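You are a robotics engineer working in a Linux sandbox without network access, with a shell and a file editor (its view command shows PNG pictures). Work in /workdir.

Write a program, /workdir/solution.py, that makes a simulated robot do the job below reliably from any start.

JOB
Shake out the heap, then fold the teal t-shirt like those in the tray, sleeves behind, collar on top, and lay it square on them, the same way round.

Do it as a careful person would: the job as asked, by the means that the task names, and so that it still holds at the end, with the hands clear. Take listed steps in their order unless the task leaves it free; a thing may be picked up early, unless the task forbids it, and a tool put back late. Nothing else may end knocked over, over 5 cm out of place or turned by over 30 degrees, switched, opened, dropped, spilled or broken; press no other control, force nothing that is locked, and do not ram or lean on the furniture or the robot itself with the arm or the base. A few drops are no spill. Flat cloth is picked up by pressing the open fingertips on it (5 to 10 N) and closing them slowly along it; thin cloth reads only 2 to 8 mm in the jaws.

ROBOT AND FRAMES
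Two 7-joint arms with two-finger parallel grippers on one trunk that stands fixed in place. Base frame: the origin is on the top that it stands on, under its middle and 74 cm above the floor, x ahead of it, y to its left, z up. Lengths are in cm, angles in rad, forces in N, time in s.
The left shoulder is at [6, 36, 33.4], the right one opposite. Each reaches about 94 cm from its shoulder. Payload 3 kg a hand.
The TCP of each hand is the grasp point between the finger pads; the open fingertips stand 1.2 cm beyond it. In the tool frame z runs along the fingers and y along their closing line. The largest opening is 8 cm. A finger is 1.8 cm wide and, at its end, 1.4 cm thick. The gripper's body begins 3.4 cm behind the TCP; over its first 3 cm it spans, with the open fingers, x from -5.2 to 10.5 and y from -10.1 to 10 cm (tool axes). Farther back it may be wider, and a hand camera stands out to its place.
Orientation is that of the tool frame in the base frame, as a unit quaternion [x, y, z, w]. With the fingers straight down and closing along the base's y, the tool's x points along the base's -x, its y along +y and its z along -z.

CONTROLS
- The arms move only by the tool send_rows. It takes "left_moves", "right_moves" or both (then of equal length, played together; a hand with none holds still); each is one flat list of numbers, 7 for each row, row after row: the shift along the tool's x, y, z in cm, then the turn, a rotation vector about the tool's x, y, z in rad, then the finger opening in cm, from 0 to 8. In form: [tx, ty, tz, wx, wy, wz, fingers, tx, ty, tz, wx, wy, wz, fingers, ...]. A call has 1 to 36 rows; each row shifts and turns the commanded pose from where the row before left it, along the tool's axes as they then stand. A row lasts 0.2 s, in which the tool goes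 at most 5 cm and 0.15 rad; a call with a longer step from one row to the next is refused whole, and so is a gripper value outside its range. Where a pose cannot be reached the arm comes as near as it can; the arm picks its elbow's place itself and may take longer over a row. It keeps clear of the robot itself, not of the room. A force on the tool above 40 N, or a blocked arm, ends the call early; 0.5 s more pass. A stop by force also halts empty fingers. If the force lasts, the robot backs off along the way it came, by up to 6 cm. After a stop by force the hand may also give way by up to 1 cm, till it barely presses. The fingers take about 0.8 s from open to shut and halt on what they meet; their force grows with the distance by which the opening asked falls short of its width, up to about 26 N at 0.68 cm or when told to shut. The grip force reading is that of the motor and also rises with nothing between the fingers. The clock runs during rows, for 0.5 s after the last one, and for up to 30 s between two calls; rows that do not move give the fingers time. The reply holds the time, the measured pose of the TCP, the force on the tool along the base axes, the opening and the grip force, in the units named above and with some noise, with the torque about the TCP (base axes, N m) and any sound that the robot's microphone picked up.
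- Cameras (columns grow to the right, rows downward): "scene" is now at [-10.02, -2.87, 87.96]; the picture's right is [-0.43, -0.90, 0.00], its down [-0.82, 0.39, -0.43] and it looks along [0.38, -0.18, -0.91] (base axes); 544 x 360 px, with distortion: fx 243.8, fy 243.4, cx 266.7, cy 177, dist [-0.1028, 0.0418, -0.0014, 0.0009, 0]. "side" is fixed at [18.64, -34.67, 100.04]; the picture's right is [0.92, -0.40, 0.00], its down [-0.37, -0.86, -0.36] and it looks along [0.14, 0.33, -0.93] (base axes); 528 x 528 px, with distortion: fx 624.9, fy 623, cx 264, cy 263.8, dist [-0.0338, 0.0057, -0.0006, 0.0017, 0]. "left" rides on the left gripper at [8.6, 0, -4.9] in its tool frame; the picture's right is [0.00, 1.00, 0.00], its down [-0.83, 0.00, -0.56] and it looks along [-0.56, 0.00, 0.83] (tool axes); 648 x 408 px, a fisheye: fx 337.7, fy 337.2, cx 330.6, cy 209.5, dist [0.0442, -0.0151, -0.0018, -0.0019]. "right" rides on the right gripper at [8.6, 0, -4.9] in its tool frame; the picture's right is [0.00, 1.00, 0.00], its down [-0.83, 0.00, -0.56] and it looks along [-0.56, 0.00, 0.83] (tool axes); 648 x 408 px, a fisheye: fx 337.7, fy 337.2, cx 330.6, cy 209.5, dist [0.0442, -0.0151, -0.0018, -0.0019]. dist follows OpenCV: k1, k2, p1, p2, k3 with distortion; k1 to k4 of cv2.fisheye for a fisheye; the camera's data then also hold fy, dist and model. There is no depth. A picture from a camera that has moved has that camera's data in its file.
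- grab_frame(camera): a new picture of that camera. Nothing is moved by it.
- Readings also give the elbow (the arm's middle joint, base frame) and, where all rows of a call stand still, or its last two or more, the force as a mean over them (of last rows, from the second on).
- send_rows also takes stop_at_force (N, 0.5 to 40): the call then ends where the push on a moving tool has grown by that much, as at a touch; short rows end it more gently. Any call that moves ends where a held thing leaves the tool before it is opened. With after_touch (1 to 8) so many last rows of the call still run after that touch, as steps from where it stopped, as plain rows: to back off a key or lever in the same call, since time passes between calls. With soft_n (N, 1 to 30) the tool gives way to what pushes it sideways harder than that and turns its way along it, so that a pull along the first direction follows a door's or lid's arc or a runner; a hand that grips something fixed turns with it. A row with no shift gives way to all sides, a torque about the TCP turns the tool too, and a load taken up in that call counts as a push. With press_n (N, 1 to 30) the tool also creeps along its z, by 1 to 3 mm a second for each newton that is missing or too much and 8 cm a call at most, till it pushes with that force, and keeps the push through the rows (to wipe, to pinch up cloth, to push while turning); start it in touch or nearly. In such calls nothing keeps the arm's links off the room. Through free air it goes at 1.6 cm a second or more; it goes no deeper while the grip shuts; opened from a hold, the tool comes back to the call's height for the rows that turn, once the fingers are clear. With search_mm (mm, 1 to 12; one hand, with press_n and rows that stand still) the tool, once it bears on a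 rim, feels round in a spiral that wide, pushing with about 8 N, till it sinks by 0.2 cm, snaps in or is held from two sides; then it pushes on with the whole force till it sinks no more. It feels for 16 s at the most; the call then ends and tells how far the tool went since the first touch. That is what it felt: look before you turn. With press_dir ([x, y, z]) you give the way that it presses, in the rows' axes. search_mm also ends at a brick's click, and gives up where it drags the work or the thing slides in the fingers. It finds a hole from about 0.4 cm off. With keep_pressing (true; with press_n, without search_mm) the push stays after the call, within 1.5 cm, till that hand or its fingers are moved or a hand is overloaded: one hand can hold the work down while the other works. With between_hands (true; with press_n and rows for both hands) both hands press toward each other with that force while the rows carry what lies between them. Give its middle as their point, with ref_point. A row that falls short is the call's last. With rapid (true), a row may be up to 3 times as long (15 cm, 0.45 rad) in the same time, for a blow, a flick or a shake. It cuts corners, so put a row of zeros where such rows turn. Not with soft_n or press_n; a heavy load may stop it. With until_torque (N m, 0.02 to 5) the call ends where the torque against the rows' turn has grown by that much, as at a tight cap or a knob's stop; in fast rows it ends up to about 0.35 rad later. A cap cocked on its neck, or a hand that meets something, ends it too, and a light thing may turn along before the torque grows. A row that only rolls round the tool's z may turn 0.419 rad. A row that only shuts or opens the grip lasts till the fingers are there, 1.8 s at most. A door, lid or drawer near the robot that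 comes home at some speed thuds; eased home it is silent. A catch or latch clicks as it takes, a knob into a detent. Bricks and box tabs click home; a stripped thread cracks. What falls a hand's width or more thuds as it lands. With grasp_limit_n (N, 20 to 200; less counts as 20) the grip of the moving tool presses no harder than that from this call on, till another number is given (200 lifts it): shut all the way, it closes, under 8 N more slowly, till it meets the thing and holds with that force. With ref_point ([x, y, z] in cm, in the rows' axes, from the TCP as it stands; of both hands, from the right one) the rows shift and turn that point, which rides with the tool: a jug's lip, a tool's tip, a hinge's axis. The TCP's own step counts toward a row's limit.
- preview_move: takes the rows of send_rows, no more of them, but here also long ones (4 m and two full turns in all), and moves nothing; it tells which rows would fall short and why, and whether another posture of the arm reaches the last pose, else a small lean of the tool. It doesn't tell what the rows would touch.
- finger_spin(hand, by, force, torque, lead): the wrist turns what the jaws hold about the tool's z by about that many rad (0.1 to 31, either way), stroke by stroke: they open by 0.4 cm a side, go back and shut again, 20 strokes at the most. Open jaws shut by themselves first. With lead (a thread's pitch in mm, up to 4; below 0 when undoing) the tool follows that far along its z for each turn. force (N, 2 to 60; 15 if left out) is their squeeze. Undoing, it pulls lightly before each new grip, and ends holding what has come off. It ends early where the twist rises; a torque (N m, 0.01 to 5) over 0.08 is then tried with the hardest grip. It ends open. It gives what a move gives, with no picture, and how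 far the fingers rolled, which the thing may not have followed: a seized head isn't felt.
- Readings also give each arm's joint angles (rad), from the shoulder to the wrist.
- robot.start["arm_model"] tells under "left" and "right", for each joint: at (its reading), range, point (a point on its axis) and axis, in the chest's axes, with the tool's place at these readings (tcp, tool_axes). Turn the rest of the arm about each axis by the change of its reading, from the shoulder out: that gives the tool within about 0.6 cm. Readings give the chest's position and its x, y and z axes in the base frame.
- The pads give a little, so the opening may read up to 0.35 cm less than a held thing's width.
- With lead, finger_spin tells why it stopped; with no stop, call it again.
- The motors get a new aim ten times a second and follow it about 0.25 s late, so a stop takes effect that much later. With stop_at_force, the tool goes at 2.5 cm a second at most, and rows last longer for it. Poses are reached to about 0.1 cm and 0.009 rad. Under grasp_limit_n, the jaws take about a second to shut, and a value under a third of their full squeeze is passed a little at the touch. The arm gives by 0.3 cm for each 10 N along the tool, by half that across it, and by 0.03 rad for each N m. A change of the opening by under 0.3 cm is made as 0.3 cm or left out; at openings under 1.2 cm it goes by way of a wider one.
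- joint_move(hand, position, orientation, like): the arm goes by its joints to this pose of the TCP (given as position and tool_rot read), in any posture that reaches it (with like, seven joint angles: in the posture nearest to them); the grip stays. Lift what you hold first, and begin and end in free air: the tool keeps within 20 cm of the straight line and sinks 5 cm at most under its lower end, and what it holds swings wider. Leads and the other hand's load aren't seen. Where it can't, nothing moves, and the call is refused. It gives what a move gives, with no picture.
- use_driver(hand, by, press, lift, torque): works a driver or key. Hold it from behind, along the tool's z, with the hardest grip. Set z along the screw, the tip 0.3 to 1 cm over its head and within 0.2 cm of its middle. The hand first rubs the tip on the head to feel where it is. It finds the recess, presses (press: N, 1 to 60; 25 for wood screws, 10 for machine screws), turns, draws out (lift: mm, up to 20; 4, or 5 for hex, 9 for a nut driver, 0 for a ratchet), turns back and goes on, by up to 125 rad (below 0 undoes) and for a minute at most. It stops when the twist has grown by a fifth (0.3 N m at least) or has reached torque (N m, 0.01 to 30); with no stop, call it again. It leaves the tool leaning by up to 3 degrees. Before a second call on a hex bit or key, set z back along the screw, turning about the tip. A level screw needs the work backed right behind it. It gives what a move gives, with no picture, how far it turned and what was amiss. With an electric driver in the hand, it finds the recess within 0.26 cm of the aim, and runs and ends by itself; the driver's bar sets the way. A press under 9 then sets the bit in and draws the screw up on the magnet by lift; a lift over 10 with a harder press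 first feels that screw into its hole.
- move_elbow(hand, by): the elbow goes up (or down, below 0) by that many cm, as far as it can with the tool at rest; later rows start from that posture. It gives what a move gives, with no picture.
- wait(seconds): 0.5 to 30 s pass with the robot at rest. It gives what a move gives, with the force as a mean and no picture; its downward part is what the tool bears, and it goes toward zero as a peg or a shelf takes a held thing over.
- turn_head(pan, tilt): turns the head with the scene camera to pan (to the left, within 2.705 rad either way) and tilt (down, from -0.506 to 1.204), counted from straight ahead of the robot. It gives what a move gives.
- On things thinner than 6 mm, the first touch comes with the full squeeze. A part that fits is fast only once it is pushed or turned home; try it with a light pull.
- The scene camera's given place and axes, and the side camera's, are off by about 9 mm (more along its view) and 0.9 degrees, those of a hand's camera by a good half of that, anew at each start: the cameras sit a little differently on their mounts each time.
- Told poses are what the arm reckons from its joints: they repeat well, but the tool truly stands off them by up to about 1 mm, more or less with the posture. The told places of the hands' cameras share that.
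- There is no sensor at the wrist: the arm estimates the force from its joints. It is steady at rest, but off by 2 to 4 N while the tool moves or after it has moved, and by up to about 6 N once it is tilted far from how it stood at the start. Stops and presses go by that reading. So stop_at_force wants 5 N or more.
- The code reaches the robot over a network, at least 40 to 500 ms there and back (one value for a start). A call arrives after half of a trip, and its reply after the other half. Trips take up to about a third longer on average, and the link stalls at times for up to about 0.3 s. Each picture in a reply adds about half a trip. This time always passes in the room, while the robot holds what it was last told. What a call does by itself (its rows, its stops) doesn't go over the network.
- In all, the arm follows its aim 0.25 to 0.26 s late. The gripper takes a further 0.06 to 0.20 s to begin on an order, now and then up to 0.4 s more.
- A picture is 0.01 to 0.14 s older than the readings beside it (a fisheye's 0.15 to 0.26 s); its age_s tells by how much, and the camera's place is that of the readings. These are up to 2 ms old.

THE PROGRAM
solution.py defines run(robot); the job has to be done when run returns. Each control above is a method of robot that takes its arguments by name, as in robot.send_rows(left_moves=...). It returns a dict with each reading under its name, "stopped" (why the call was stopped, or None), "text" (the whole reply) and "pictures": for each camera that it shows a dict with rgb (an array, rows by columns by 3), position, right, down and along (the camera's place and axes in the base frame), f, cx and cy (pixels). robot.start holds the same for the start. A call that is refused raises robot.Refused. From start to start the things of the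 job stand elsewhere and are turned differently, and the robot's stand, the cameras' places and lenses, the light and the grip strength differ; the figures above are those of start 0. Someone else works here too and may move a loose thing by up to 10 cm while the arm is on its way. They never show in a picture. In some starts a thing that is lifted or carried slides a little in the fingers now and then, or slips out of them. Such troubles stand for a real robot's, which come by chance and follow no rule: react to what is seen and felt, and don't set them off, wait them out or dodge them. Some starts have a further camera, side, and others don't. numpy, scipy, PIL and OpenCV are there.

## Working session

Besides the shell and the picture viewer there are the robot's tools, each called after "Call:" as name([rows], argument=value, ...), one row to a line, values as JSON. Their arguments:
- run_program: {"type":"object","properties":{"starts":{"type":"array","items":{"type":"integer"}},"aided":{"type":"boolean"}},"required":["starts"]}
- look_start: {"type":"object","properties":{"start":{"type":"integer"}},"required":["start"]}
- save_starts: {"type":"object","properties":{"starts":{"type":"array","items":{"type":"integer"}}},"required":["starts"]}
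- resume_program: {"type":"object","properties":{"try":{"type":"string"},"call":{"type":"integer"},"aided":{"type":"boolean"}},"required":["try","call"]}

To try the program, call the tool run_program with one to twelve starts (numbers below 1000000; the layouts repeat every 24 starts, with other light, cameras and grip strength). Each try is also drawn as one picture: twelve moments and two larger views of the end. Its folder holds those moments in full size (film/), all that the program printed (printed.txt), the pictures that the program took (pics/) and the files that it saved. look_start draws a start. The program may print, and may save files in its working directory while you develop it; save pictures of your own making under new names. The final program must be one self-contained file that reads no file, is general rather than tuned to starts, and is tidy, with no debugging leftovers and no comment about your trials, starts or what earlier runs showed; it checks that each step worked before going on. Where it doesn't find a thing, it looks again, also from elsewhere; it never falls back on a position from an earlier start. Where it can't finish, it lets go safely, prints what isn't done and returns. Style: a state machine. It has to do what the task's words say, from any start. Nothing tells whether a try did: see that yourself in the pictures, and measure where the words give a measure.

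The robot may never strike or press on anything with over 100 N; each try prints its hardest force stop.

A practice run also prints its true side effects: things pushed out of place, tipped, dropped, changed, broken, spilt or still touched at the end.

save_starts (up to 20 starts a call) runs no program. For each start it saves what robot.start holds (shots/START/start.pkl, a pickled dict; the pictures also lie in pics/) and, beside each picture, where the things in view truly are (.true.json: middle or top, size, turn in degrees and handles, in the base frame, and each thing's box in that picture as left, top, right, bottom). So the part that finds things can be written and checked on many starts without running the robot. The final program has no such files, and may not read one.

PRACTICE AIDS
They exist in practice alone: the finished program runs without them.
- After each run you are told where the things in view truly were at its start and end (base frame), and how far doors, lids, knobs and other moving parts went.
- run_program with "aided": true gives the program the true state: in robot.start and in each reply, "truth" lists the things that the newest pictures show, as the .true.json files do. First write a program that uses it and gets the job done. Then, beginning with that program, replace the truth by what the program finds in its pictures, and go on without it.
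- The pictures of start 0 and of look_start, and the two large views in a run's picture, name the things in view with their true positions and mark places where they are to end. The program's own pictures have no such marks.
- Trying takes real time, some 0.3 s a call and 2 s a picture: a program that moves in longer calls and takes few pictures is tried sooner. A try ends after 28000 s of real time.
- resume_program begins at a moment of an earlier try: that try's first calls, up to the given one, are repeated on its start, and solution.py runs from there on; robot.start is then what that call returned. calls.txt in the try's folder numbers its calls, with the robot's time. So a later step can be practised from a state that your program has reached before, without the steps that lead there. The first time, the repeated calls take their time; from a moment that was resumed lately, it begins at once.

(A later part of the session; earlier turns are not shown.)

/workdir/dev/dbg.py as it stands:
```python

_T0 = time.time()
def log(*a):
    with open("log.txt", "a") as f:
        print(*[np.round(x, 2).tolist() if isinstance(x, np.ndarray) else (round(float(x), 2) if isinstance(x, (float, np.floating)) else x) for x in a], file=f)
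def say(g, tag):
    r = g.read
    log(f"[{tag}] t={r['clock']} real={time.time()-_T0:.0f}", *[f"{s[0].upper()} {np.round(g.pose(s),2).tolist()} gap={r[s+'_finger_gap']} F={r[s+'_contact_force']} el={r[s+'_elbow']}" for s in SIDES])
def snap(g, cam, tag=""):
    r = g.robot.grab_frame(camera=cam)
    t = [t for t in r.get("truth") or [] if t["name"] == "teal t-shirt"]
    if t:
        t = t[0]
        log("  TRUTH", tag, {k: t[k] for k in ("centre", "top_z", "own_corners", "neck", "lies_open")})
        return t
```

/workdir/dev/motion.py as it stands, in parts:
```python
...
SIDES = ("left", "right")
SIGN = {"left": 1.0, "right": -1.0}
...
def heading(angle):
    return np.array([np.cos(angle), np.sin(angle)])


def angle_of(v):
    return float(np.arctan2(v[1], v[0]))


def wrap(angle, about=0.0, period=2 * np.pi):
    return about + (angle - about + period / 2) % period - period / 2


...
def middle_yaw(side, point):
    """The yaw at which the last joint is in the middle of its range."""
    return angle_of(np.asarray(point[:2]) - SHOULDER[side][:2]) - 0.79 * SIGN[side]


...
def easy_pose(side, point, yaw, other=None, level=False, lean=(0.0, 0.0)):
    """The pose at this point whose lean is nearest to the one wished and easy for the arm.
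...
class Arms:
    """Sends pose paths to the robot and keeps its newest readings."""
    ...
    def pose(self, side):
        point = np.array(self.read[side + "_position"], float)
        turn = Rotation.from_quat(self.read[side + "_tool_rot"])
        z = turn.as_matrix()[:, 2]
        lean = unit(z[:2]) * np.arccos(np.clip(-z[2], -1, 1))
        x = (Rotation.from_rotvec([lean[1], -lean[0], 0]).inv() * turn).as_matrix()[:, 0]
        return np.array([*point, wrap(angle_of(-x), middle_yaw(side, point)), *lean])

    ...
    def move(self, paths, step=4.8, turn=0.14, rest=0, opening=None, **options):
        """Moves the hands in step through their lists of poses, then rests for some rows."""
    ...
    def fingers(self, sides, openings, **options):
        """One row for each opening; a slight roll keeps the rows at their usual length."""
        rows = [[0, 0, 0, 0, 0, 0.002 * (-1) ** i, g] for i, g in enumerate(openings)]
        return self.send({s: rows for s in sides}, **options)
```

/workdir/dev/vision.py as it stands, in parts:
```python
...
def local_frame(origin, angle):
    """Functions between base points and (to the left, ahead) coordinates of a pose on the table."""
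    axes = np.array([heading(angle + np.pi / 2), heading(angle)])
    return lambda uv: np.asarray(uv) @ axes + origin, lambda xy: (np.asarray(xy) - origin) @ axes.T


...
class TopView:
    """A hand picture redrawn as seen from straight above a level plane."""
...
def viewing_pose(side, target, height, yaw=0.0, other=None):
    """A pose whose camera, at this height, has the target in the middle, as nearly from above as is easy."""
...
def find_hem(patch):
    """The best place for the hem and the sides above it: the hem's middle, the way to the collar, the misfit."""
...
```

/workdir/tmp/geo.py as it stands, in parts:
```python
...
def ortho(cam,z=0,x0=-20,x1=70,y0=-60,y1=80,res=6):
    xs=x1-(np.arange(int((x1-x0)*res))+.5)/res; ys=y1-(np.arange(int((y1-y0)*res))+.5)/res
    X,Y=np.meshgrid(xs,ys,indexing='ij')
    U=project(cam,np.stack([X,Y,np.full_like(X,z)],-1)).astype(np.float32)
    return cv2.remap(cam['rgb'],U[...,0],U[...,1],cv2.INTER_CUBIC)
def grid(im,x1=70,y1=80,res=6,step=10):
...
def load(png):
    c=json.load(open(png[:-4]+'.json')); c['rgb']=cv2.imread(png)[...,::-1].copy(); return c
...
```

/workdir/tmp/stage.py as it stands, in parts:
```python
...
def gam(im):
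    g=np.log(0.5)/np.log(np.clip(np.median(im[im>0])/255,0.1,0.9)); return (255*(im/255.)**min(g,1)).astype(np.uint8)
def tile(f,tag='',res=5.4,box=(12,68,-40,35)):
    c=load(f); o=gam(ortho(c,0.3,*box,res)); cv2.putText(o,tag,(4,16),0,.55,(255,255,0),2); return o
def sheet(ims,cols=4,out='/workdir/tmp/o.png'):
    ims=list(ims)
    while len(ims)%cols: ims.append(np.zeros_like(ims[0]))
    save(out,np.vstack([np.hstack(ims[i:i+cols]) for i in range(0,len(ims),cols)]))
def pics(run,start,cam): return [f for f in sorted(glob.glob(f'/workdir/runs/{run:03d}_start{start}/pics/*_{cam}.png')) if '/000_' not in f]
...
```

```bash
cd /workdir && cat runs/009_start3/calls.txt | cut -c1-200; cat runs/009_start3/log.txt | cut -c1-400; ls runs/009_start3 runs/009_start3/pics
```

```text
1 1.5 s turn_head
2 4.3 s send_rows
3 4.6 s grab_frame
4 7.5 s send_rows
5 7.8 s grab_frame
6 8.3 s grab_frame
7 12.1 s send_rows
8 15.1 s send_rows
9 16.7 s send_rows
10 19.7 s send_rows
11 22.7 s send_rows
12 23.0 s grab_frame
13 27.6 s send_rows
14 30.4 s send_rows
15 30.7 s grab_frame
16 31.2 s grab_frame
17 33.8 s send_rows
18 36.9 s send_rows
19 38.6 s send_rows
20 41.0 s send_rows
21 43.7 s send_rows
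22 44.0 s grab_frame
23 48.5 s send_rows
24 50.2 s send_rows
25 51.4 s send_rows
26 55.5 s send_rows
27 55.8 s grab_frame
28 56.2 s grab_frame
29 60.9 s send_rows
30 63.9 s send_rows
31 65.2 s send_rows
32 68.4 s send_rows
33 71.0 s send_rows
34 71.3 s grab_frame
35 76.9 s send_rows
36 78.5 s send_rows
37 79.9 s send_rows
38 84.0 s send_rows
39 84.3 s grab_frame
40 84.8 s grab_frame
41 89.4 s send_rows
42 92.4 s send_rows
43 93.8 s send_rows
44 96.6 s send_rows
45 99.3 s send_rows
46 99.6 s grab_frame
47 105.2 s send_rows
48 107.6 s send_rows
49 108.9 s send_rows
50 112.9 s send_rows
51 113.3 s grab_frame
52 113.8 s grab_frame
variant 1 over [35.01, 5.0, 45.14, 0.0, -0.4, -0.0] 0.0
[{'name': 'teal t-shirt', 'centre': [23.1, -18.0, 3.2], 'corners': [[32.4, -24.4, 0.4], [20.0, -5.6, 0.8], [13.9, -12.2, 0.2], [28.7, -28.8, 0.3]], 'top_z': 11.1, 'own_corners': [[31.0, -18.6, 0.1], [23.7, -18.4, 0.1], [19.6, -7.5, 0.1], [27.4, -26.4, 0.1]], 'lies_open': 0.2, 'neck': [15.1, -14.6, 0.5]}, {'name': 'folded teal t-shirt', 'centre': [42.4, 38.6, 3.5], 'size': [18.9, 22.9, 2.1], 'yaw':
  TRUTH  {'centre': [23.1, -18.0, 3.2], 'top_z': 11.1, 'own_corners': [[31.0, -18.6, 0.1], [23.7, -18.4, 0.1], [19.6, -7.5, 0.1], [27.4, -26.4, 0.1]], 'neck': [15.1, -14.6, 0.5], 'lies_open': 0.2}
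  TRUTH heap {'centre': [23.1, -18.0, 3.2], 'top_z': 11.1, 'own_corners': [[31.0, -18.6, 0.1], [23.7, -18.4, 0.1], [19.6, -7.5, 0.1], [27.4, -26.4, 0.1]], 'neck': [15.1, -14.6, 0.5], 'lies_open': 0.2}
[pinched] t=15.1 real=67 L [19.96, -8.71, 1.59, -1.25, -0.0, -0.01] gap=0.42 F=[-0.7, -1.2, 6.5] el=[16.79, 16.88, 57.59] R [44.0, -47.98, 28.04, 0.6, 0.0, -0.01] gap=8.01 F=[-1.6, 0.8, -0.1] el=[1.28, -36.29, 65.71]
  TRUTH hang {'centre': [42.4, -22.7, 31.8], 'top_z': 56.6, 'own_corners': [[45.3, -19.0, 9.5], [37.8, -27.5, 25.6], [42.9, -19.4, 55.1], [42.0, -23.7, 12.1]], 'neck': [51.3, -22.7, 35.8], 'lies_open': 0.1}
[tail] t=30.4 real=284 L [43.1, 18.12, 8.09, -1.57, 0.0, 0.0] gap=0.39 F=[0.1, -0.1, -1.6] el=[18.61, 31.3, 63.21] R [41.98, -16.36, 24.26, 1.21, -0.15, -0.37] gap=8.01 F=[-0.2, -1.1, 0.2] el=[9.39, -32.1, 65.7]
  TRUTH tail {'centre': [42.5, -5.3, 2.4], 'top_z': 8.8, 'own_corners': [[44.3, -14.4, 0.1], [36.7, -8.3, 0.7], [43.1, 19.0, 7.2], [41.9, -23.3, 0.5]], 'neck': [48.7, -1.6, 0.2], 'lies_open': 0.28}
  TRUTH  {'centre': [42.5, -5.3, 2.4], 'top_z': 8.8, 'own_corners': [[44.3, -14.4, 0.1], [36.7, -8.3, 0.7], [43.1, 18.9, 7.2], [41.9, -23.3, 0.5]], 'neck': [48.7, -1.6, 0.2], 'lies_open': 0.28}
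[pinched] t=36.9 real=361 L [43.1, 18.07, 8.09, -1.57, 0.0, 0.0] gap=0.39 F=[-0.3, 0.3, -1.0] el=[18.61, 31.3, 63.21] R [42.06, -22.86, 1.66, 1.54, 0.0, 0.0] gap=0.7 F=[-2.4, 0.6, 9.0] el=[24.3, -31.3, 60.1]
half 20.72
[spread] t=43.7 real=438 L [44.0, 14.77, 46.02, -1.57, -0.0, 0.0] gap=0.39 F=[0.1, 0.0, -1.6] el=[0.9, 35.9, 65.68] R [43.95, -24.73, 46.07, 1.57, 0.01, 0.0] gap=0.34 F=[-1.6, -0.6, 0.3] el=[-2.98, -35.5, 64.81]
  TRUTH spread {'centre': [43.6, -6.1, 34.8], 'top_z': 46.7, 'own_corners': [[43.3, -23.4, 18.6], [42.0, 6.6, 15.1], [44.0, 15.6, 45.1], [44.7, -25.6, 44.3]], 'neck': [50.0, -4.6, 33.9], 'lies_open': 0.22}
  TRUTH  {'centre': [46.1, -5.7, 0.9], 'top_z': 3.5, 'own_corners': [[28.5, -22.5, 0.3], [26.0, 7.6, 0.2], [57.2, 15.4, 0.9], [56.7, -25.6, 0.1]], 'neck': [55.3, -2.5, 0.2], 'lies_open': 0.67}
  TRUTH lay1 {'centre': [46.1, -5.7, 0.9], 'top_z': 3.5, 'own_corners': [[28.5, -22.5, 0.3], [26.0, 7.6, 0.2], [57.2, 15.4, 0.9], [56.7, -25.6, 0.1]], 'neck': [55.3, -2.5, 0.2], 'lies_open': 0.67}
[pinched] t=63.9 real=550 L [25.99, 7.69, 1.41, -1.49, 0.0, 0.0] gap=0.18 F=[-1.0, 0.9, 8.0] el=[19.21, 23.09, 60.4] R [28.59, -22.71, 1.62, 1.66, 0.03, -0.25] gap=0.23 F=[-1.5, 0.8, 10.2] el=[15.49, -22.69, 61.69]
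[hem] t=71.0 real=596 L [49.95, 9.22, 52.08, -1.57, -0.0, 0.0] gap=0.18 F=[0.9, -0.4, -2.0] el=[8.7, 32.7, 65.79] R [49.91, -19.25, 51.99, 1.57, 0.0, 0.0] gap=0.23 F=[-0.6, 0.5, -0.6] el=[11.38, -46.4, 63.88]
  TRUTH hem {'centre': [50.3, -5.3, 28.6], 'top_z': 51.9, 'own_corners': [[49.9, -19.1, 51.3], [49.9, 8.5, 51.1], [48.4, 11.9, 15.7], [48.0, -18.5, 16.8]], 'neck': [51.0, -6.5, 9.5], 'lies_open': 0.17}
[laid] t=76.9 real=634 L [23.08, 9.28, 2.92, -1.58, 0.0, 0.1] gap=0.18 F=[0.6, 1.1, -0.7] el=[17.5, 25.49, 62.11] R [23.03, -19.58, 3.13, 1.57, -0.4, -0.25] gap=0.23 F=[-0.1, -1.0, 0.1] el=[10.09, -21.01, 62.09]
  TRUTH  {'centre': [44.5, -5.9, 0.4], 'top_z': 2.7, 'own_corners': [[22.0, -20.9, 1.1], [22.5, 9.5, 1.2], [56.8, 17.0, 0.9], [51.0, -23.2, 0.1]], 'neck': [63.9, -6.8, 0.1], 'lies_open': 0.93}
  TRUTH lay2 {'centre': [44.5, -5.9, 0.4], 'top_z': 2.7, 'own_corners': [[22.0, -20.9, 1.1], [22.5, 9.5, 1.2], [56.8, 17.0, 0.9], [51.0, -23.2, 0.1]], 'neck': [63.9, -6.8, 0.1], 'lies_open': 0.93}
[pinched] t=92.4 real=687 L [62.31, 6.15, 1.44, -1.6, -0.0, 0.0] gap=0.23 F=[-2.1, -0.9, 7.9] el=[32.59, 26.89, 50.1] R [61.59, -19.72, 1.49, 1.55, -0.0, -0.0] gap=0.21 F=[0.1, 0.2, 6.2] el=[33.59, -46.38, 47.38]
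[shoulders] t=99.3 real=733 L [43.83, 8.01, 51.97, -1.57, 0.0, -0.0] gap=0.23 F=[1.2, 0.4, -1.7] el=[3.6, 33.41, 65.91] R [43.87, -17.99, 51.99, 1.57, 0.0, 0.0] gap=0.18 F=[-0.5, 1.0, 0.3] el=[12.0, -51.7, 61.4]
  TRUTH shoulders {'centre': [43.5, -4.4, 33.9], 'top_z': 52.9, 'own_corners': [[39.4, -18.4, 11.4], [43.8, 11.0, 11.8], [45.8, 14.7, 41.9], [47.7, -18.0, 40.5]], 'neck': [46.9, -4.2, 51.0], 'lies_open': 0.14}
[laid] t=105.2 real=767 L [58.05, 7.99, 2.98, -1.57, 0.0, -0.0] gap=0.23 F=[0.1, -0.9, -0.6] el=[31.41, 30.31, 53.11] R [58.21, -18.0, 2.96, 1.57, 0.0, 0.0] gap=0.18 F=[-1.7, 0.0, -0.2] el=[32.51, -45.89, 49.71]
  TRUTH  {'centre': [42.0, -4.4, 0.6], 'top_z': 2.9, 'own_corners': [[19.2, -20.0, 0.3], [24.8, 10.0, 0.2], [50.4, 12.3, 0.1], [49.3, -18.9, 0.1]], 'neck': [61.6, -4.5, 0.2], 'lies_open': 0.89}
  TRUTH lay3 {'centre': [42.0, -4.4, 0.6], 'top_z': 2.9, 'own_corners': [[19.2, -20.0, 0.3], [24.8, 10.0, 0.2], [50.4, 12.3, 0.1], [49.3, -18.9, 0.1]], 'neck': [61.6, -4.5, 0.2], 'lies_open': 0.89}
[end] t=112.9 real=790 L [35.11, 4.85, 45.21, -0.0, -0.4, 0.0] gap=8.01 F=[-0.2, -1.8, -1.4] el=[4.0, 31.7, 65.72] R [44.1, -47.98, 28.05, 0.6, 0.0, 0.0] gap=7.98 F=[-1.1, 0.1, -0.8] el=[-2.1, -54.1, 59.4]
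runs/009_start3:
calls.txt
film
film.png
log.txt
pics
printed.txt
solution.py

runs/009_start3/pics:
000_left.json
000_left.png
000_right.json
000_right.png
000_scene.json
000_scene.png
000_side.json
000_side.png
003_left.json
003_left.png
006_scene.json
006_scene.png
007_left.json
007_left.png
015_scene.json
015_scene.png
019_right.json
019_right.png
020_scene.json
020_scene.png
028_scene.json
028_scene.png
035_scene.json
035_scene.png
036_left.json
036_left.png
044_scene.json
044_scene.png
051_scene.json
051_scene.png
052_left.json
052_left.png
060_scene.json
060_scene.png
067_scene.json
067_scene.png
068_left.json
068_left.png
```

View /workdir/start0/pics/000_side.png

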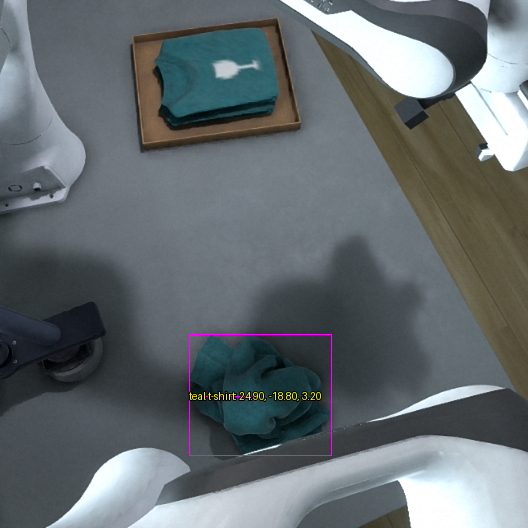

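```bash
cd /workdir/tmp && python3 -c "
from stage import *
ims=[]
for s in (3,9):
    f=pics(9,s,'left')
    print(f)
    ims+= [tile(f[3],str(s),res=9,box=(12,72,-40,35))]
sheet(ims,2)
"; tail -12 ../runs/009_start9/log.txt | cut -c1-300; sed -n 36,42p ../runs/009_start9/calls.txt
```

```text
['/workdir/runs/009_start3/pics/003_left.png', '/workdir/runs/009_start3/pics/007_left.png', '/workdir/runs/009_start3/pics/036_left.png', '/workdir/runs/009_start3/pics/052_left.png', '/workdir/runs/009_start3/pics/068_left.png']
['/workdir/runs/009_start9/pics/003_left.png', '/workdir/runs/009_start9/pics/007_left.png', '/workdir/runs/009_start9/pics/035_left.png', '/workdir/runs/009_start9/pics/050_left.png', '/workdir/runs/009_start9/pics/066_left.png']
[hem] t=63.2 real=492 L [49.97, 9.41, 52.01, -1.57, -0.0, -0.0] gap=0.38 F=[0.2, -1.3, -0.6] el=[8.69, 33.0, 65.79] R [50.11, -19.32, 51.95, 1.57, -0.0, -0.0] gap=0.62 F=[-1.2, -1.3, 0.0] el=[4.61, -32.69, 65.9]
  TRUTH hem {'centre': [50.7, -7.3, 32.8], 'top_z': 52.5, 'own_corners': [[50.1, -19.2, 50.5], [49.9, 9.1, 51.5], [48.1, 12.2, 20.0], [48.0, -24.1, 20.7]], 'neck': [51.8, -8.6, 13.5], 'lies_open': 0.13}
[laid] t=67.7 real=527 L [22.99, 9.21, 2.97, -1.57, -0.0, 0.1] gap=0.38 F=[0.0, -1.3, -1.5] el=[16.99, 25.19, 62.21] R [22.97, -19.21, 2.97, 1.57, -0.4, -0.25] gap=0.62 F=[-0.2, -1.1, 1.4] el=[19.39, -30.49, 62.7]
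  TRUTH  {'centre': [39.9, -7.7, 0.5], 'top_z': 3.2, 'own_corners': [[22.0, -19.3, 0.3], [20.9, 8.8, 0.9], [48.9, 11.3, 0.7], [45.0, -25.6, 0.1]], 'neck': [59.6, -9.3, 0.2], 'lies_open': 0.88}
  TRUTH lay2 {'centre': [39.9, -7.7, 0.5], 'top_z': 3.2, 'own_corners': [[22.0, -19.3, 0.3], [20.9, 8.8, 0.9], [48.9, 11.3, 0.7], [45.0, -25.6, 0.1]], 'neck': [59.6, -9.3, 0.2], 'lies_open': 0.88}
[pinched] t=81.2 real=575 L [58.84, 3.81, 1.47, -1.68, 0.0, -0.0] gap=0.0 F=[-0.2, -0.4, 5.8] el=[31.5, 25.99, 51.21] R [56.15, -22.1, 1.47, 1.46, -0.01, -0.01] gap=0.0 F=[-2.8, -1.4, 6.7] el=[30.2, -36.28, 55.41]
[shoulders] t=87.3 real=586 L [44.23, 8.0, 52.1, -1.57, -0.0, -0.0] gap=0.0 F=[-0.4, -0.8, 0.3] el=[4.2, 33.4, 65.88] R [43.98, -18.03, 52.11, 1.57, 0.0, -0.0] gap=0.0 F=[0.8, -0.6, 1.4] el=[-1.59, -30.41, 64.69]
  TRUTH shoulders {'centre': [41.2, -7.6, 0.5], 'top_z': 3.1, 'own_corners': [[22.0, -18.8, 0.2], [21.9, 9.3, 1.1], [50.7, 11.4, 0.7], [45.6, -25.8, 0.1]], 'neck': [60.8, -9.8, 0.2], 'lies_open': 0.9}
[laid] t=92.9 real=595 L [57.94, 7.94, 3.06, -1.57, 0.0, 0.0] gap=0.0 F=[0.1, 0.6, 0.4] el=[31.2, 30.11, 53.3] R [57.84, -17.83, 2.96, 1.57, 0.0, 0.01] gap=0.0 F=[-1.0, -1.6, 0.9] el=[31.42, -38.99, 53.8]
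  TRUTH  {'centre': [41.2, -7.6, 0.5], 'top_z': 3.1, 'own_corners': [[22.0, -18.8, 0.2], [21.9, 9.3, 1.1], [50.6, 11.4, 0.7], [45.6, -25.8, 0.1]], 'neck': [60.8, -9.8, 0.2], 'lies_open': 0.9}
  TRUTH lay3 {'centre': [41.2, -7.6, 0.5], 'top_z': 3.1, 'own_corners': [[22.0, -18.8, 0.2], [21.9, 9.3, 1.1], [50.6, 11.4, 0.7], [45.6, -25.8, 0.1]], 'neck': [60.8, -9.8, 0.2], 'lies_open': 0.9}
[end] t=100.1 real=619 L [35.08, 4.84, 45.24, 0.0, -0.4, 0.0] gap=7.99 F=[1.3, 0.2, 0.8] el=[3.9, 31.8, 65.69] R [44.01, -47.88, 28.13, 0.6, -0.01, -0.01] gap=7.99 F=[-1.3, 0.6, 1.9] el=[4.83, -26.4, 64.6]
36 69.1 s send_rows
37 70.2 s send_rows
38 74.0 s send_rows
39 74.1 s grab_frame
40 74.3 s grab_frame
41 78.4 s send_rows
42 81.2 s send_rows
```

View /workdir/tmp/o.png

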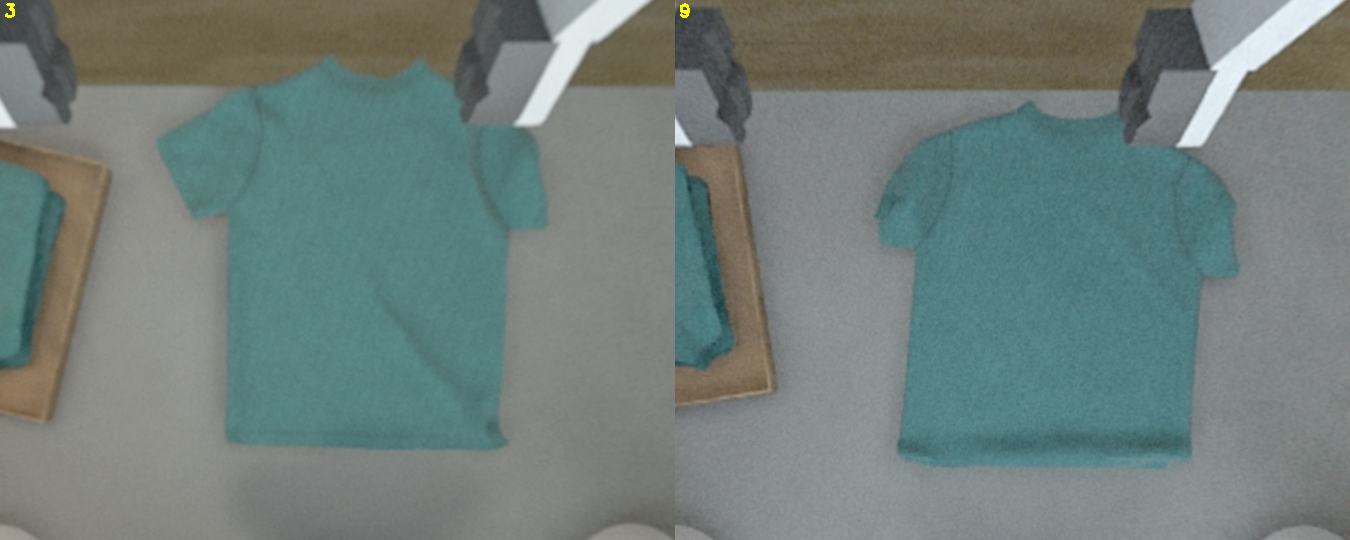

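```bash
cd /workdir && cat > dev/h.py <<'EOF'

PARK = {"left": np.array([44, 42, 32, -0.6, 0, 0.]), "right": np.array([44, -48, 28, 0.6, 0, 0.])}
MOUNT = np.zeros(6)
def look(g, target, height, tag="", plane=0.3, side="left"):
    other = "right" if side == "left" else "left"
    g.move({side: [viewing_pose(side, target, height)], other: [PARK[other]]}, opening=8, rest=1)
    r = g.robot.grab_frame(camera=side)
    t = [t for t in r.get("truth") or [] if t["name"] == "teal t-shirt"]
    log("  LOOK", tag, t and {k: v for k, v in t[0].items() if k not in ("name", "box")})
    v = TopView(r["pictures"][side], plane, MOUNT)
    return v, min(v.patches, key=lambda p: np.linalg.norm(p.middle - target[:2]))
def grip_yaw(side, p, closing, toward=None):
    return wrap(angle_of(closing) + np.pi / 2, middle_yaw(side, p) if toward is None else toward, np.pi)
def pinch(g, spots, opening=4.0, force=7, z=2.2):
    oth = lambda s: [p for k, (p, y) in spots.items() if k != s][0] if len(spots) > 1 else None
    low = {s: easy_pose(s, [*p, z], y, oth(s), level=True) for s, (p, y) in spots.items()}
    g.move({s: [p + [0, 0, 9, 0, 0, 0], p] for s, p in low.items()}, opening=opening)
    g.fingers(spots, [opening] * 3 + list(np.linspace(opening, 0, 7)[1:]) + [0, 0], press_n=force)
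    say(g, "pinched")
def up(g, sides, dz, **kw):
    g.move({s: [g.pose(s) + [0, 0, dz, 0, 0, 0]] for s in sides}, **kw)
def release(g, sides, opening=4):
    g.fingers(sides, [opening] * 4)
    up(g, sides, 9)
def side(g): g.robot.grab_frame(camera="side")
EOF
cat > dev/f1.py <<'EOF'

def run(robot):
    import os
    g = Arms(robot)
    log(os.getcwd())
    v, p = look(g, np.array([44, -5.]), 60, "flat")
    o, a, m = find_hem(p)
    log("hem", o, a, m, p.area, p.cut)
    base, local = local_frame(o, a)
    W = 9.45
    for sg in (1, -1):
        uv = local(p.outline); uv[:, 0] *= sg
        tip = uv[np.argmax(uv[:, 0] + 0.45 * uv[:, 1])]
        far, near = ("left", "right") if sg > 0 else ("right", "left")
        grips = {far: tip + [-1.3, -0.9], near: np.array([14.5, 1.5])}
        log("grips", grips)
        lat = heading(a + np.pi / 2)
        spots = {s: (base(q * [sg, 1]), grip_yaw(s, base(q * [sg, 1]), lat, 0)) for s, q in grips.items()}
        g.move({s: [np.array([*q, 22, y, 0, 0])] for s, (q, y) in spots.items()})
        pinch(g, spots, opening=3.0)
        side(g)
        def path(s, pts):
            d = grips[s][0] - W
            return [np.array([*base([sg * (W + f * d + e), grips[s][1]]), z + h * d, spots[s][1], 0, 0]) for f, e, z, h in pts]
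        g.move({s: path(s, [(0.6, 0, 1.5, 0.6), (-0.1, 0, 1.5, 0.8)]) for s in SIDES}, step=2.5)
        side(g); g.robot.grab_frame(camera="scene")
        g.move({s: path(s, [(-0.7, 0, 2, 0.45), (-1, 0.5, 2.8, 0)]) for s in SIDES}, step=2.5, rest=1)
        say(g, "landed"); side(g)
        release(g, SIDES, 3)
        up(g, SIDES, 8)
        v2, p2 = look(g, np.array([44, -5.]), 50, "side fold")
        side(g)
EOF
cat dev/motion.py dev/vision.py dev/dbg.py dev/h.py dev/f1.py > solution.py
```

```text
(no output)
```

Call:
resume_program(try="009_start3", call=40, aided=true)

```text
start 3: the program ran to its end; ended at 132 s after 32 calls; force stops 0; side effects: none; picture: runs/010_start3/film.png
truly, at the start (base frame, cm): teal t-shirt middle [23.1, -18.0, 3.2], its own corners (two of the hem, then the upper outer ends) [[31.0, -18.6, 0.1], [23.7, -18.4, 0.1], [19.6, -7.5, 0.1], [27.4, -26.4, 0.1]], the middle of its top edge [15.1, -14.6, 0.5], 20% lying open
truly, at the end (base frame, cm): teal t-shirt middle [44.1, -6.8, 0.7], its own corners (two of the hem, then the upper outer ends) [[21.4, -9.3, 1.1], [22.4, -3.1, 1.7], [54.5, -9.8, 1.4], [53.7, -13.1, 1.3]], the middle of its top edge [63.7, -7.0, 0.2], 52% lying open
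```

```bash
cd /workdir; cut -c1-330 runs/010_start3/log.txt; cd tmp; python3 sheet.py 10 c=4
```

```text
/workdir/runs/010_start3
  LOOK flat {'centre': [44.5, -5.9, 0.4], 'corners': [[57.6, -24.2, 0.4], [56.2, 17.7, 0.8], [22.5, 9.5, 1.2], [22.0, -20.9, 1.1]], 'top_z': 2.7, 'own_corners': [[22.0, -20.9, 1.1], [22.5, 9.5, 1.2], [56.8, 17.0, 0.9], [51.0, -23.2, 0.1]], 'lies_open': 0.93, 'neck': [63.9, -6.8, 0.1]}
hem [22.24, -5.46] 6.26 0.15 1387.84 False
grips {'left': array([22.38819954, 32.59290275]), 'right': array([14.5,  1.5])}
[pinched] t=95.8 real=434 L [55.56, 16.04, 1.43, -0.02, 0.01, -0.0] gap=0.23 F=[-1.0, 0.1, 7.3] el=[29.21, 29.6, 55.41] R [24.16, 9.15, 1.46, -0.03, 0.0, 0.01] gap=0.36 F=[-1.8, -0.6, 6.4] el=[12.61, -14.72, 57.19]
[landed] t=102.2 real=472 L [54.81, -9.38, 2.87, -0.03, -0.0, 0.0] gap=0.23 F=[1.8, 0.2, -1.1] el=[29.09, 19.19, 49.31] R [23.89, -0.58, 2.81, -0.03, 0.0, -0.0] gap=0.26 F=[-1.3, 0.2, 0.7] el=[12.79, -19.29, 60.59]
  LOOK side fold {'centre': [44.2, -8.4, 0.5], 'corners': [[63.2, 1.8, 1.0], [22.2, 4.2, 1.0], [21.4, -20.4, 1.8], [57.6, -24.0, 0.4]], 'top_z': 3.1, 'own_corners': [[21.2, -20.1, 0.9], [22.6, -2.2, 1.7], [55.3, -10.1, 2.3], [50.9, -23.2, 0.1]], 'lies_open': 0.73, 'neck': [63.8, -6.3, 0.2]}
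grips {'right': array([16.79385762, 33.8790126 ]), 'left': array([14.5,  1.5])}
[pinched] t=119.3 real=520 L [23.52, -20.09, 1.43, -0.03, 0.0, 0.0] gap=0.57 F=[-0.1, 1.0, 7.0] el=[19.3, 13.22, 52.6] R [55.61, -23.16, 1.46, -0.03, 0.0, 0.01] gap=0.31 F=[-0.5, 1.5, 6.9] el=[24.71, -19.2, 54.31]
[landed] t=124.7 real=551 L [23.58, -10.37, 2.79, -0.02, -0.01, 0.0] gap=0.23 F=[0.3, -0.2, -0.4] el=[18.69, 17.81, 57.42] R [56.04, -9.01, 2.84, -0.03, -0.0, -0.01] gap=0.31 F=[-0.9, -0.9, 1.0] el=[21.41, -14.49, 52.61]
SHORT None ['left hand out of reach, approached as far as the arm can: row 2 (row 2: the arm would meet the other arm; short by 3.7 cm and 0.052 rad)']
  LOOK side fold {'centre': [44.1, -6.8, 0.7], 'corners': [[62.5, -15.2, 1.2], [63.2, 1.0, 1.0], [22.1, 3.2, 1.0], [20.7, -14.6, 0.3]], 'top_z': 3.7, 'own_corners': [[21.4, -9.3, 1.1], [22.4, -3.1, 1.7], [54.5, -9.8, 1.4], [53.7, -13.1, 1.3]], 'lies_open': 0.52, 'neck': [63.7, -7.0, 0.2]}
14 pictures
```

View /workdir/tmp/o.png

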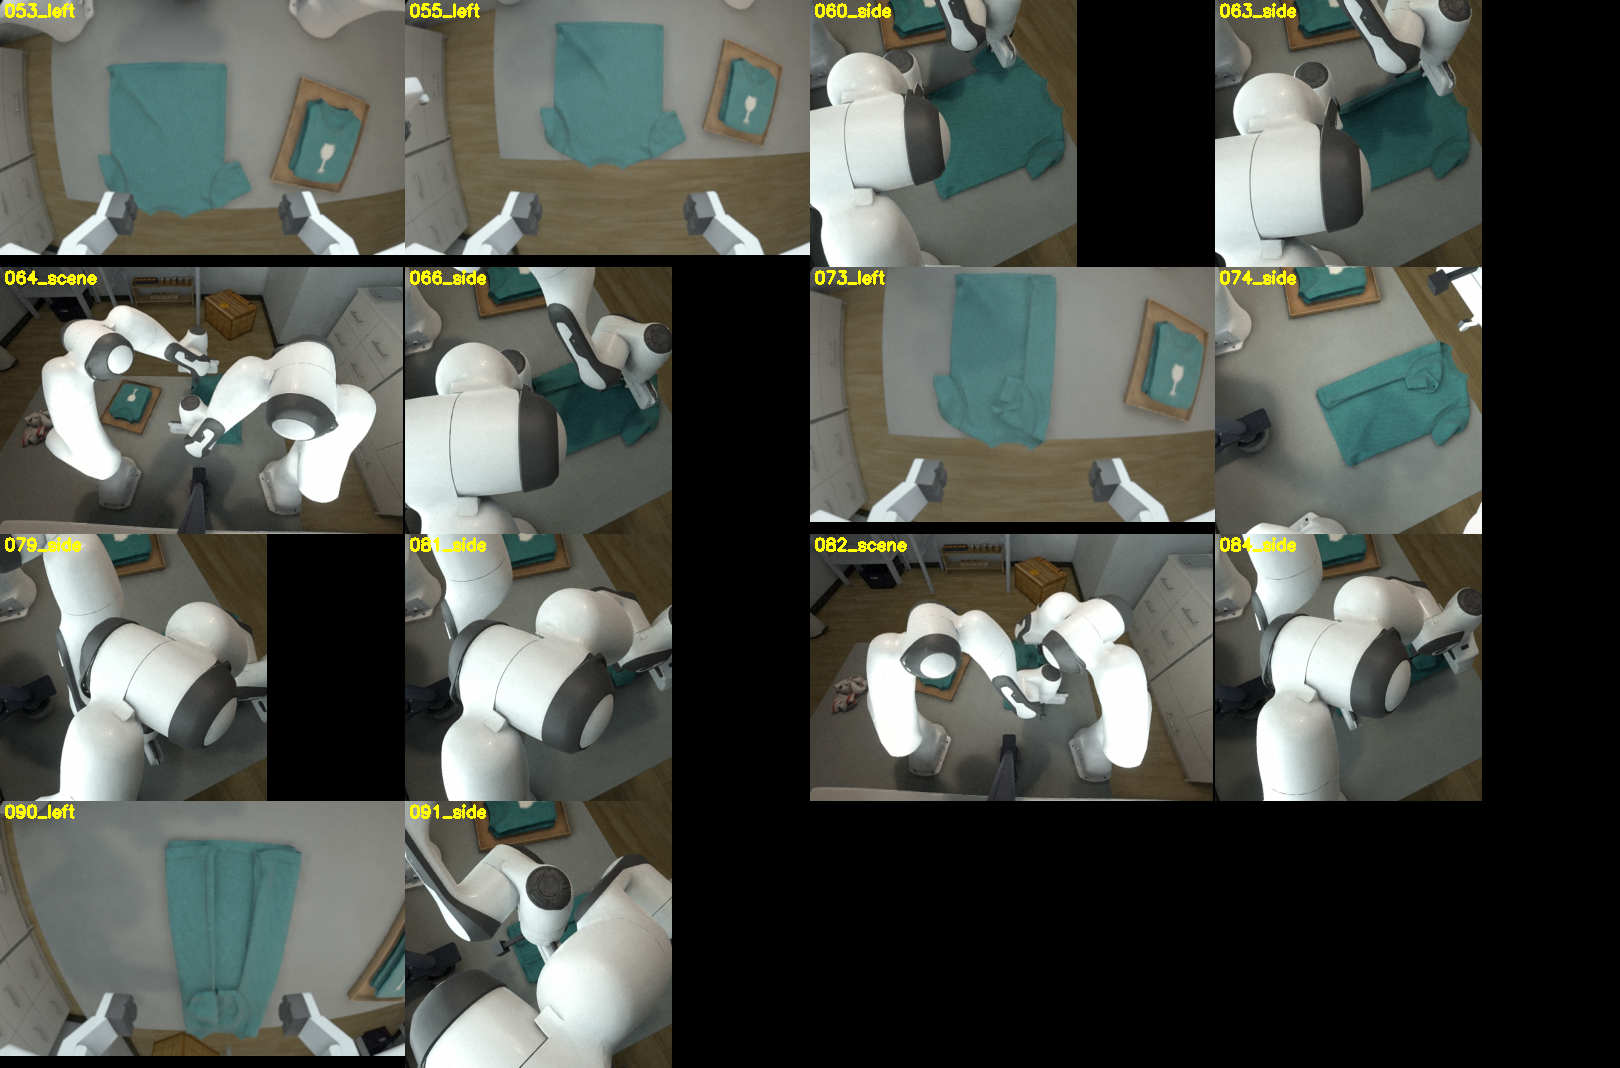

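```bash
cd /workdir/tmp && cat > o.py <<'EOF'
import sys
from stage import *
# usage: o.py run start  n n n ... [z=] [box=] [res=] [c=]
run,start=int(sys.argv[1]),int(sys.argv[2]); z=0.8; box=(14,70,-30,20); res=10; cols=3; ns=[]
for a in sys.argv[3:]:
    if a.startswith('z='): z=float(a[2:])
    elif a.startswith('box='): box=tuple(map(int,a[4:].split(',')))
    elif a.startswith('res='): res=float(a[4:])
    elif a.startswith('c='): cols=int(a[2:])
    else: ns.append(int(a))
ims=[]
for n in ns:
    f=glob.glob(f'/workdir/runs/{run:03d}_start{start}/pics/{n:03d}_*.png')[0]
    o=grid(gam(ortho(load(f),z,*box,res)),box[1],box[3],res); cv2.putText(o,str(n),(30,30),0,.55,(255,255,0),2); ims.append(o)
sheet(ims,min(cols,len(ims)))
EOF
python3 o.py 10 3 55 73 90
```

```text
(no output)
```

View /workdir/tmp/o.png

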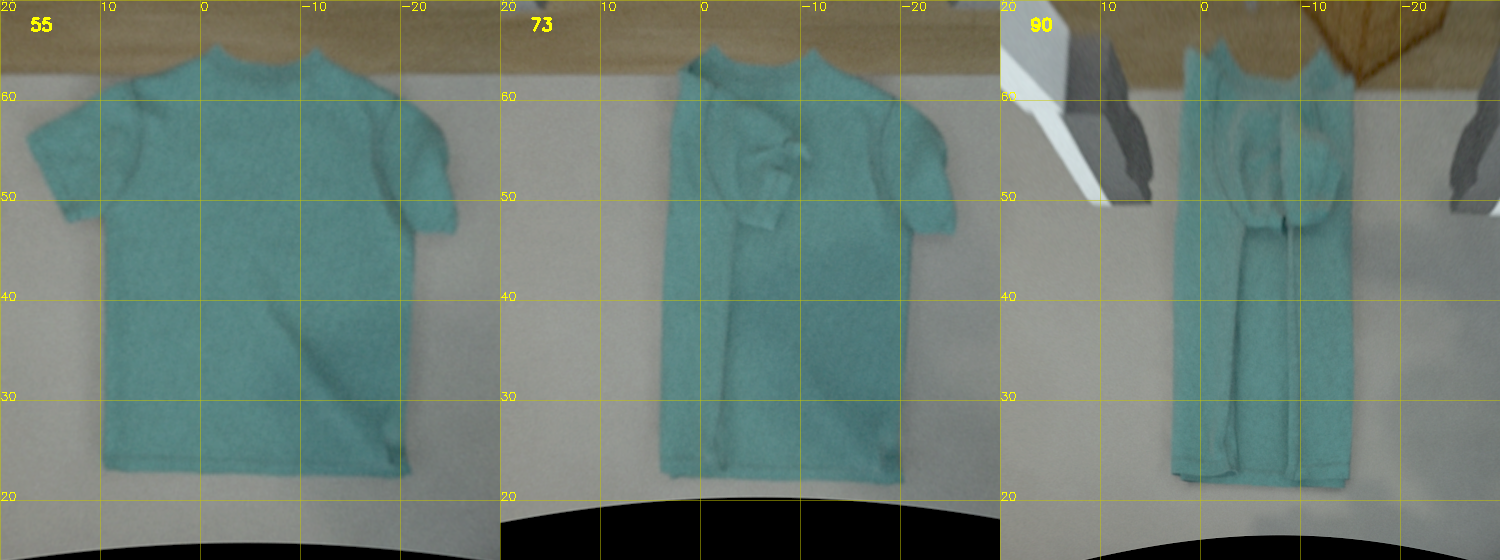

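```bash
cd /workdir && cat >> dev/h.py <<'EOF'

def park(g):
    """hands apart, each to its own side"""
    g.move({s: [np.array([*g.pose(s)[:2], 24, g.pose(s)[3], 0, 0])] for s in SIDES})

def side_folds(g, W=9.45):
    v, p = look(g, np.array([44, -5.]), 60, "flat")
    o, a, m = find_hem(p)
    log("hem", o, a, m, p.area, p.cut)
    base, local = local_frame(o, a)
    for sg in (1, -1):
        uv = local(p.outline); uv[:, 0] *= sg
        tip = uv[np.argmax(uv[:, 0] + 0.45 * uv[:, 1])]
        far, near = ("left", "right") if sg > 0 else ("right", "left")
        grips = {far: tip + [-1.3, -0.9], near: np.array([14.5, 1.5])}
        lat = heading(a + np.pi / 2)
        spots = {s: (base(q * [sg, 1]), grip_yaw(s, base(q * [sg, 1]), lat, 0)) for s, q in grips.items()}
        if sg < 0:
            g.move({"right": [np.array([40, -25, 20, 0, 0, 0.])], "left": [np.array([40, 15, 20, 0, 0, 0.])]})
        g.move({s: [np.array([*q, 16, y, 0, 0])] for s, (q, y) in spots.items()})
        pinch(g, spots, opening=3.0)
        def path(s, pts):
            d = grips[s][0] - W
            return [np.array([*base([sg * (W + f * d + e * (1.5 if s == far else 1)), grips[s][1]]), z + h * d, spots[s][1], 0, 0]) for f, e, z, h in pts]
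        g.move({s: path(s, [(0.6, 0, 1.5, 0.6), (-0.1, 0.3, 1.5, 0.75), (-0.7, 1.0, 2, 0.4), (-1, 1.5, 2.8, 0)]) for s in SIDES}, step=2.5, rest=1)
        release(g, SIDES, 3)
    g.move({"right": [np.array([45, -30, 20, 0, 0, 0.])], "left": [np.array([35, 10, 25, 0, 0, 0.])]})
    return a
EOF
cat > dev/f2.py <<'EOF'

def extent(p, a):
    base, local = local_frame(p.middle, a)
    uv = local(p.outline); v0, v1 = uv[:, 1].min(), uv[:, 1].max()
    mid = uv[(uv[:, 1] > v0 + 2) & (uv[:, 1] < v1 - 5)]
    L, R = mid[mid[:, 0] > 6], mid[mid[:, 0] < -6]
    kl, kr = np.polyfit(L[:, 1], L[:, 0], 1), np.polyfit(R[:, 1], R[:, 0], 1)
    vb = np.median(uv[(np.abs(uv[:, 0]) < 7) & (uv[:, 1] < 0), 1])
    k = (kl + kr) / 2
    log("extent: width", np.polyval(kl - kr, [v0, v1]), "length", v1 - vb)
    return base([np.polyval(k, vb), vb]), a + k[0], v1 - vb

def run(robot):
    g = Arms(robot)
    a = side_folds(g)
    v, p = look(g, np.array([44, -5.]), 55, "strip")
    o, a, length = extent(p, a)
    base, local = local_frame(o, a)
    spots = {s: (base([7.3 * SIGN[s], 1.0]), wrap(a) - SIGN[s] * np.pi / 2) for s in SIDES}
    g.move({s: [np.array([*(q + [6, 4 * SIGN[s]]), 18, y, 0, 0])] for s, (q, y) in spots.items()})
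    pinch(g, spots, opening=3.0)
    F = length - 22.4; d = F - 1
    def path(s, pts):
        return [easy_pose(s, [*base([7.3 * SIGN[s], F + f * d]), z], spots[s][1], base([-7.3 * SIGN[s], F + f * d]), lean=heading(a) * l) for f, z, l in pts]
    g.move({s: path(s, [(-0.75, 8, 0), (-0.3, 13, 0), (0.15, 13.5, -0.1), (0.6, 9, -0.25), (0.93, 4.2, -0.3)]) for s in SIDES}, step=3, rest=1)
    say(g, "landed"); side(g)
    release(g, SIDES, 3)
    v, p = look(g, base([0, 32]), 36, "packet"); side(g)
    o, a, length = extent(p, a)
    base, local = local_frame(o, a)
    yaw = wrap(a) - np.pi / 2
    pinch(g, {"left": (base([0, 1.2]), yaw)}, opening=5.0, z=3.2)
    side(g)
    g.move({"left": [np.array([*base([0, v]), z, yaw, 0, 0]) for v, z in ((4, 10), (10, 19), (17, 25), (17, 32))]}, step=3, rest=1)
    say(g, "lifted")
    g.move({"right": [np.array([38, -26, 22, 1.2, 0.1, 0.55])]}, rest=1)
    robot.grab_frame(camera="right"); robot.grab_frame(camera="scene"); side(g)
    g.move({"right": [PARK["right"]]})
    pile = [t for t in robot.grab_frame(camera="scene")["truth"] if t["name"] == "folded teal t-shirt"]
    log(pile)
    pile = max(pile, key=lambda t: t["centre"][2])
    pa = np.radians(pile["yaw"] - 90)
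    pb, pl = local_frame(np.array(pile["centre"][:2]), pa)
    def pp(v, z, l): return np.array([*pb([0, v]), z, pa - np.pi / 2, *(heading(pa) * l)])
    g.move({"left": [pp(-14, 32, 0), pp(-14, 26, 0)]}, rest=2)
    robot.grab_frame(camera="scene"); side(g)
    g.move({"left": [pp(-6, 24, -0.1), pp(0, 19, -0.3)]}, step=2.5)
    robot.grab_frame(camera="scene"); side(g)
    g.move({"left": [pp(6, 12, -0.5), pp(10, 8, -0.6)]}, step=2.5, rest=1)
    robot.grab_frame(camera="scene"); side(g); say(g, "laid")
    g.fingers(["left"], [3] * 4)
    g.move({"left": [pp(15, 15, -0.6)]})
    v, p = look(g, pb([0, 0]), 38, "done", plane=6); side(g)
    g.move({"left": [np.array([*pb([0, -12]), 16, pa, *(heading(pa) * 0.3)])]}, rest=1); robot.grab_frame(camera="left")
    g.move({"left": [np.array([*pb([-16, 0]), 16, pa + 1.57, *(heading(pa + 1.57) * 0.3)])]}, rest=1); robot.grab_frame(camera="left")
EOF
cat dev/motion.py dev/vision.py dev/dbg.py dev/h.py dev/f2.py > solution.py; grep -o "'name': 'folded[^}]*}" runs/009_start3/log.txt
```

```text
'name': 'folded teal t-shirt', 'centre': [42.4, 38.6, 3.5], 'size': [18.9, 22.9, 2.1], 'yaw': 77.0, 'tilt': 0, 'foot_top_z': [2.5, 4.6]}
'name': 'folded teal t-shirt', 'centre': [41.5, 38.7, 1.4], 'size': [18.9, 22.9, 2.1], 'yaw': 75.0, 'tilt': 0, 'foot_top_z': [0.2, 2.6]}
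```

Call:
resume_program(try="009_start3", call=40, aided=true)

```text
start 3: the program crashed; ended at 166 s after 38 calls; force stops 0; side effects: none; picture: runs/011_start3/film.png
truly, at the start (base frame, cm): teal t-shirt middle [23.1, -18.0, 3.2], its own corners (two of the hem, then the upper outer ends) [[31.0, -18.6, 0.1], [23.7, -18.4, 0.1], [19.6, -7.5, 0.1], [27.4, -26.4, 0.1]], the middle of its top edge [15.1, -14.6, 0.5], 20% lying open
truly, at the end (base frame, cm): teal t-shirt middle [44.1, -6.6, 0.7], its own corners (two of the hem, then the upper outer ends) [[21.4, -11.4, 1.7], [22.6, -2.0, 2.0], [55.5, -8.4, 1.9], [51.8, -12.4, 0.9]], the middle of its top edge [63.7, -6.7, 0.1], 57% lying open
Traceback (most recent call last):
  File "solution.py", line 390, in run
    pile = max(pile, key=lambda t: t["centre"][2])
ValueError: max() iterable argument is empty
```

```bash
cd /workdir; cut -c1-330 runs/011_start3/log.txt; tail -40 runs/011_start3/calls.txt | tr '\n' ';'; cd tmp; python3 sheet.py 11 c=4
```

```text
  LOOK flat {'centre': [44.5, -5.9, 0.4], 'corners': [[57.6, -24.2, 0.4], [56.2, 17.7, 0.8], [22.5, 9.5, 1.2], [22.0, -20.9, 1.1]], 'top_z': 2.7, 'own_corners': [[22.0, -20.9, 1.1], [22.5, 9.5, 1.2], [56.8, 17.0, 0.9], [51.0, -23.2, 0.1]], 'lies_open': 0.93, 'neck': [63.9, -6.8, 0.1]}
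hem [22.23, -5.47] 6.26 0.16 1388.6 False
[pinched] t=96.6 real=37 L [55.77, 15.98, 1.46, -0.03, 0.01, -0.0] gap=0.39 F=[-0.4, -0.3, 7.1] el=[29.3, 29.6, 55.4] R [24.08, 9.15, 1.46, -0.03, 0.0, 0.0] gap=0.34 F=[-1.9, -0.7, 7.9] el=[11.71, -14.39, 57.2]
[pinched] t=113.0 real=96 L [23.45, -20.09, 1.45, -0.03, 0.01, -0.0] gap=0.26 F=[3.1, -0.2, 7.3] el=[19.99, 13.41, 52.52] R [55.52, -23.27, 1.49, -0.03, 0.01, -0.0] gap=0.47 F=[-0.5, 0.0, 5.9] el=[25.7, -21.8, 55.21]
  LOOK strip {'centre': [44.1, -6.6, 0.7], 'corners': [[62.8, -15.3, 0.7], [62.4, 2.9, 1.3], [21.3, 2.8, 0.5], [20.7, -15.2, 1.4]], 'top_z': 3.9, 'own_corners': [[21.4, -11.4, 1.7], [22.6, -2.0, 2.0], [55.5, -8.4, 1.9], [51.8, -12.4, 0.9]], 'lies_open': 0.57, 'neck': [63.7, -6.7, 0.1]}
extent: width [19.97, 19.23] length 43.42
SHORT None ["right hand out of reach, approached as far as the arm can: row 2 (row 2: the arm would meet the robot's body; short by 0.7 cm and 0.0 rad)"]
[pinched] t=133.4 real=143 L [24.49, 2.17, 10.6, -1.57, 0.0, -0.04] gap=0.0 F=[0.1, -1.0, -1.0] el=[10.8, 28.29, 64.79] R [25.04, -15.02, 12.45, 1.56, -0.01, 0.03] gap=0.0 F=[-1.5, -0.2, 0.5] el=[14.99, -49.01, 62.01]
[landed] t=138.0 real=149 L [61.1, 1.21, 4.16, -1.57, -0.3, -0.05] gap=0.0 F=[0.3, 0.4, -0.7] el=[33.61, 25.91, 47.7] R [61.18, -12.92, 4.37, 1.59, -0.29, 0.05] gap=0.0 F=[-1.8, -0.1, 0.2] el=[35.71, -42.81, 45.19]
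  LOOK packet {'centre': [44.1, -6.6, 0.7], 'corners': [[62.8, -15.3, 0.7], [62.4, 2.9, 1.3], [21.3, 2.8, 0.5], [20.7, -15.2, 1.4]], 'top_z': 3.9, 'own_corners': [[21.4, -11.4, 1.7], [22.6, -2.0, 2.0], [55.5, -8.4, 1.9], [51.8, -12.4, 0.9]], 'lies_open': 0.57, 'neck': [63.7, -6.7, 0.1]}
extent: width [19.96, 18.7] length 28.54
[pinched] t=154.1 real=176 L [37.79, -6.09, 1.61, -1.57, -0.01, 0.0] gap=0.0 F=[0.7, -0.6, 0.0] el=[23.99, 20.1, 55.61] R [43.95, -47.92, 28.19, 0.6, -0.0, -0.01] gap=8.01 F=[-1.0, 0.2, 1.1] el=[-2.11, -53.3, 59.91]
[lifted] t=158.6 real=186 L [53.52, -6.25, 32.03, -1.58, 0.0, -0.0] gap=0.0 F=[0.6, -0.8, -1.0] el=[20.0, 26.91, 61.49] R [43.95, -47.92, 28.19, 0.6, -0.0, -0.01] gap=8.01 F=[-1.1, 0.3, 1.0] el=[-2.11, -53.3, 59.91]
[]
39 84.3 s grab_frame;40 84.8 s grab_frame;41 86.9 s send_rows;42 87.2 s grab_frame;43 91.0 s send_rows;44 93.5 s send_rows;45 96.6 s send_rows;46 100.6 s send_rows;47 102.3 s send_rows;48 103.5 s send_rows;49 105.7 s send_rows;50 108.4 s send_rows;51 110.0 s send_rows;52 113.0 s send_rows;53 115.8 s send_rows;54 117.5 s send_rows;55 118.7 s send_rows;56 120.8 s send_rows;57 123.4 s send_rows;58 123.7 s grab_frame;59 128.6 s send_rows;60 130.3 s send_rows;61 133.4 s send_rows;62 138.0 s send_rows;63 138.4 s grab_frame;64 140.2 s send_rows;65 141.4 s send_rows;66 145.8 s send_rows;67 146.1 s grab_frame;68 146.7 s grab_frame;69 151.1 s send_rows;70 154.1 s send_rows;71 154.5 s grab_frame;72 158.6 s send_rows;73 161.4 s send_rows;74 161.8 s grab_frame;75 162.3 s grab_frame;76 162.7 s grab_frame;77 165.5 s send_rows;78 165.9 s grab_frame;11 pictures
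```

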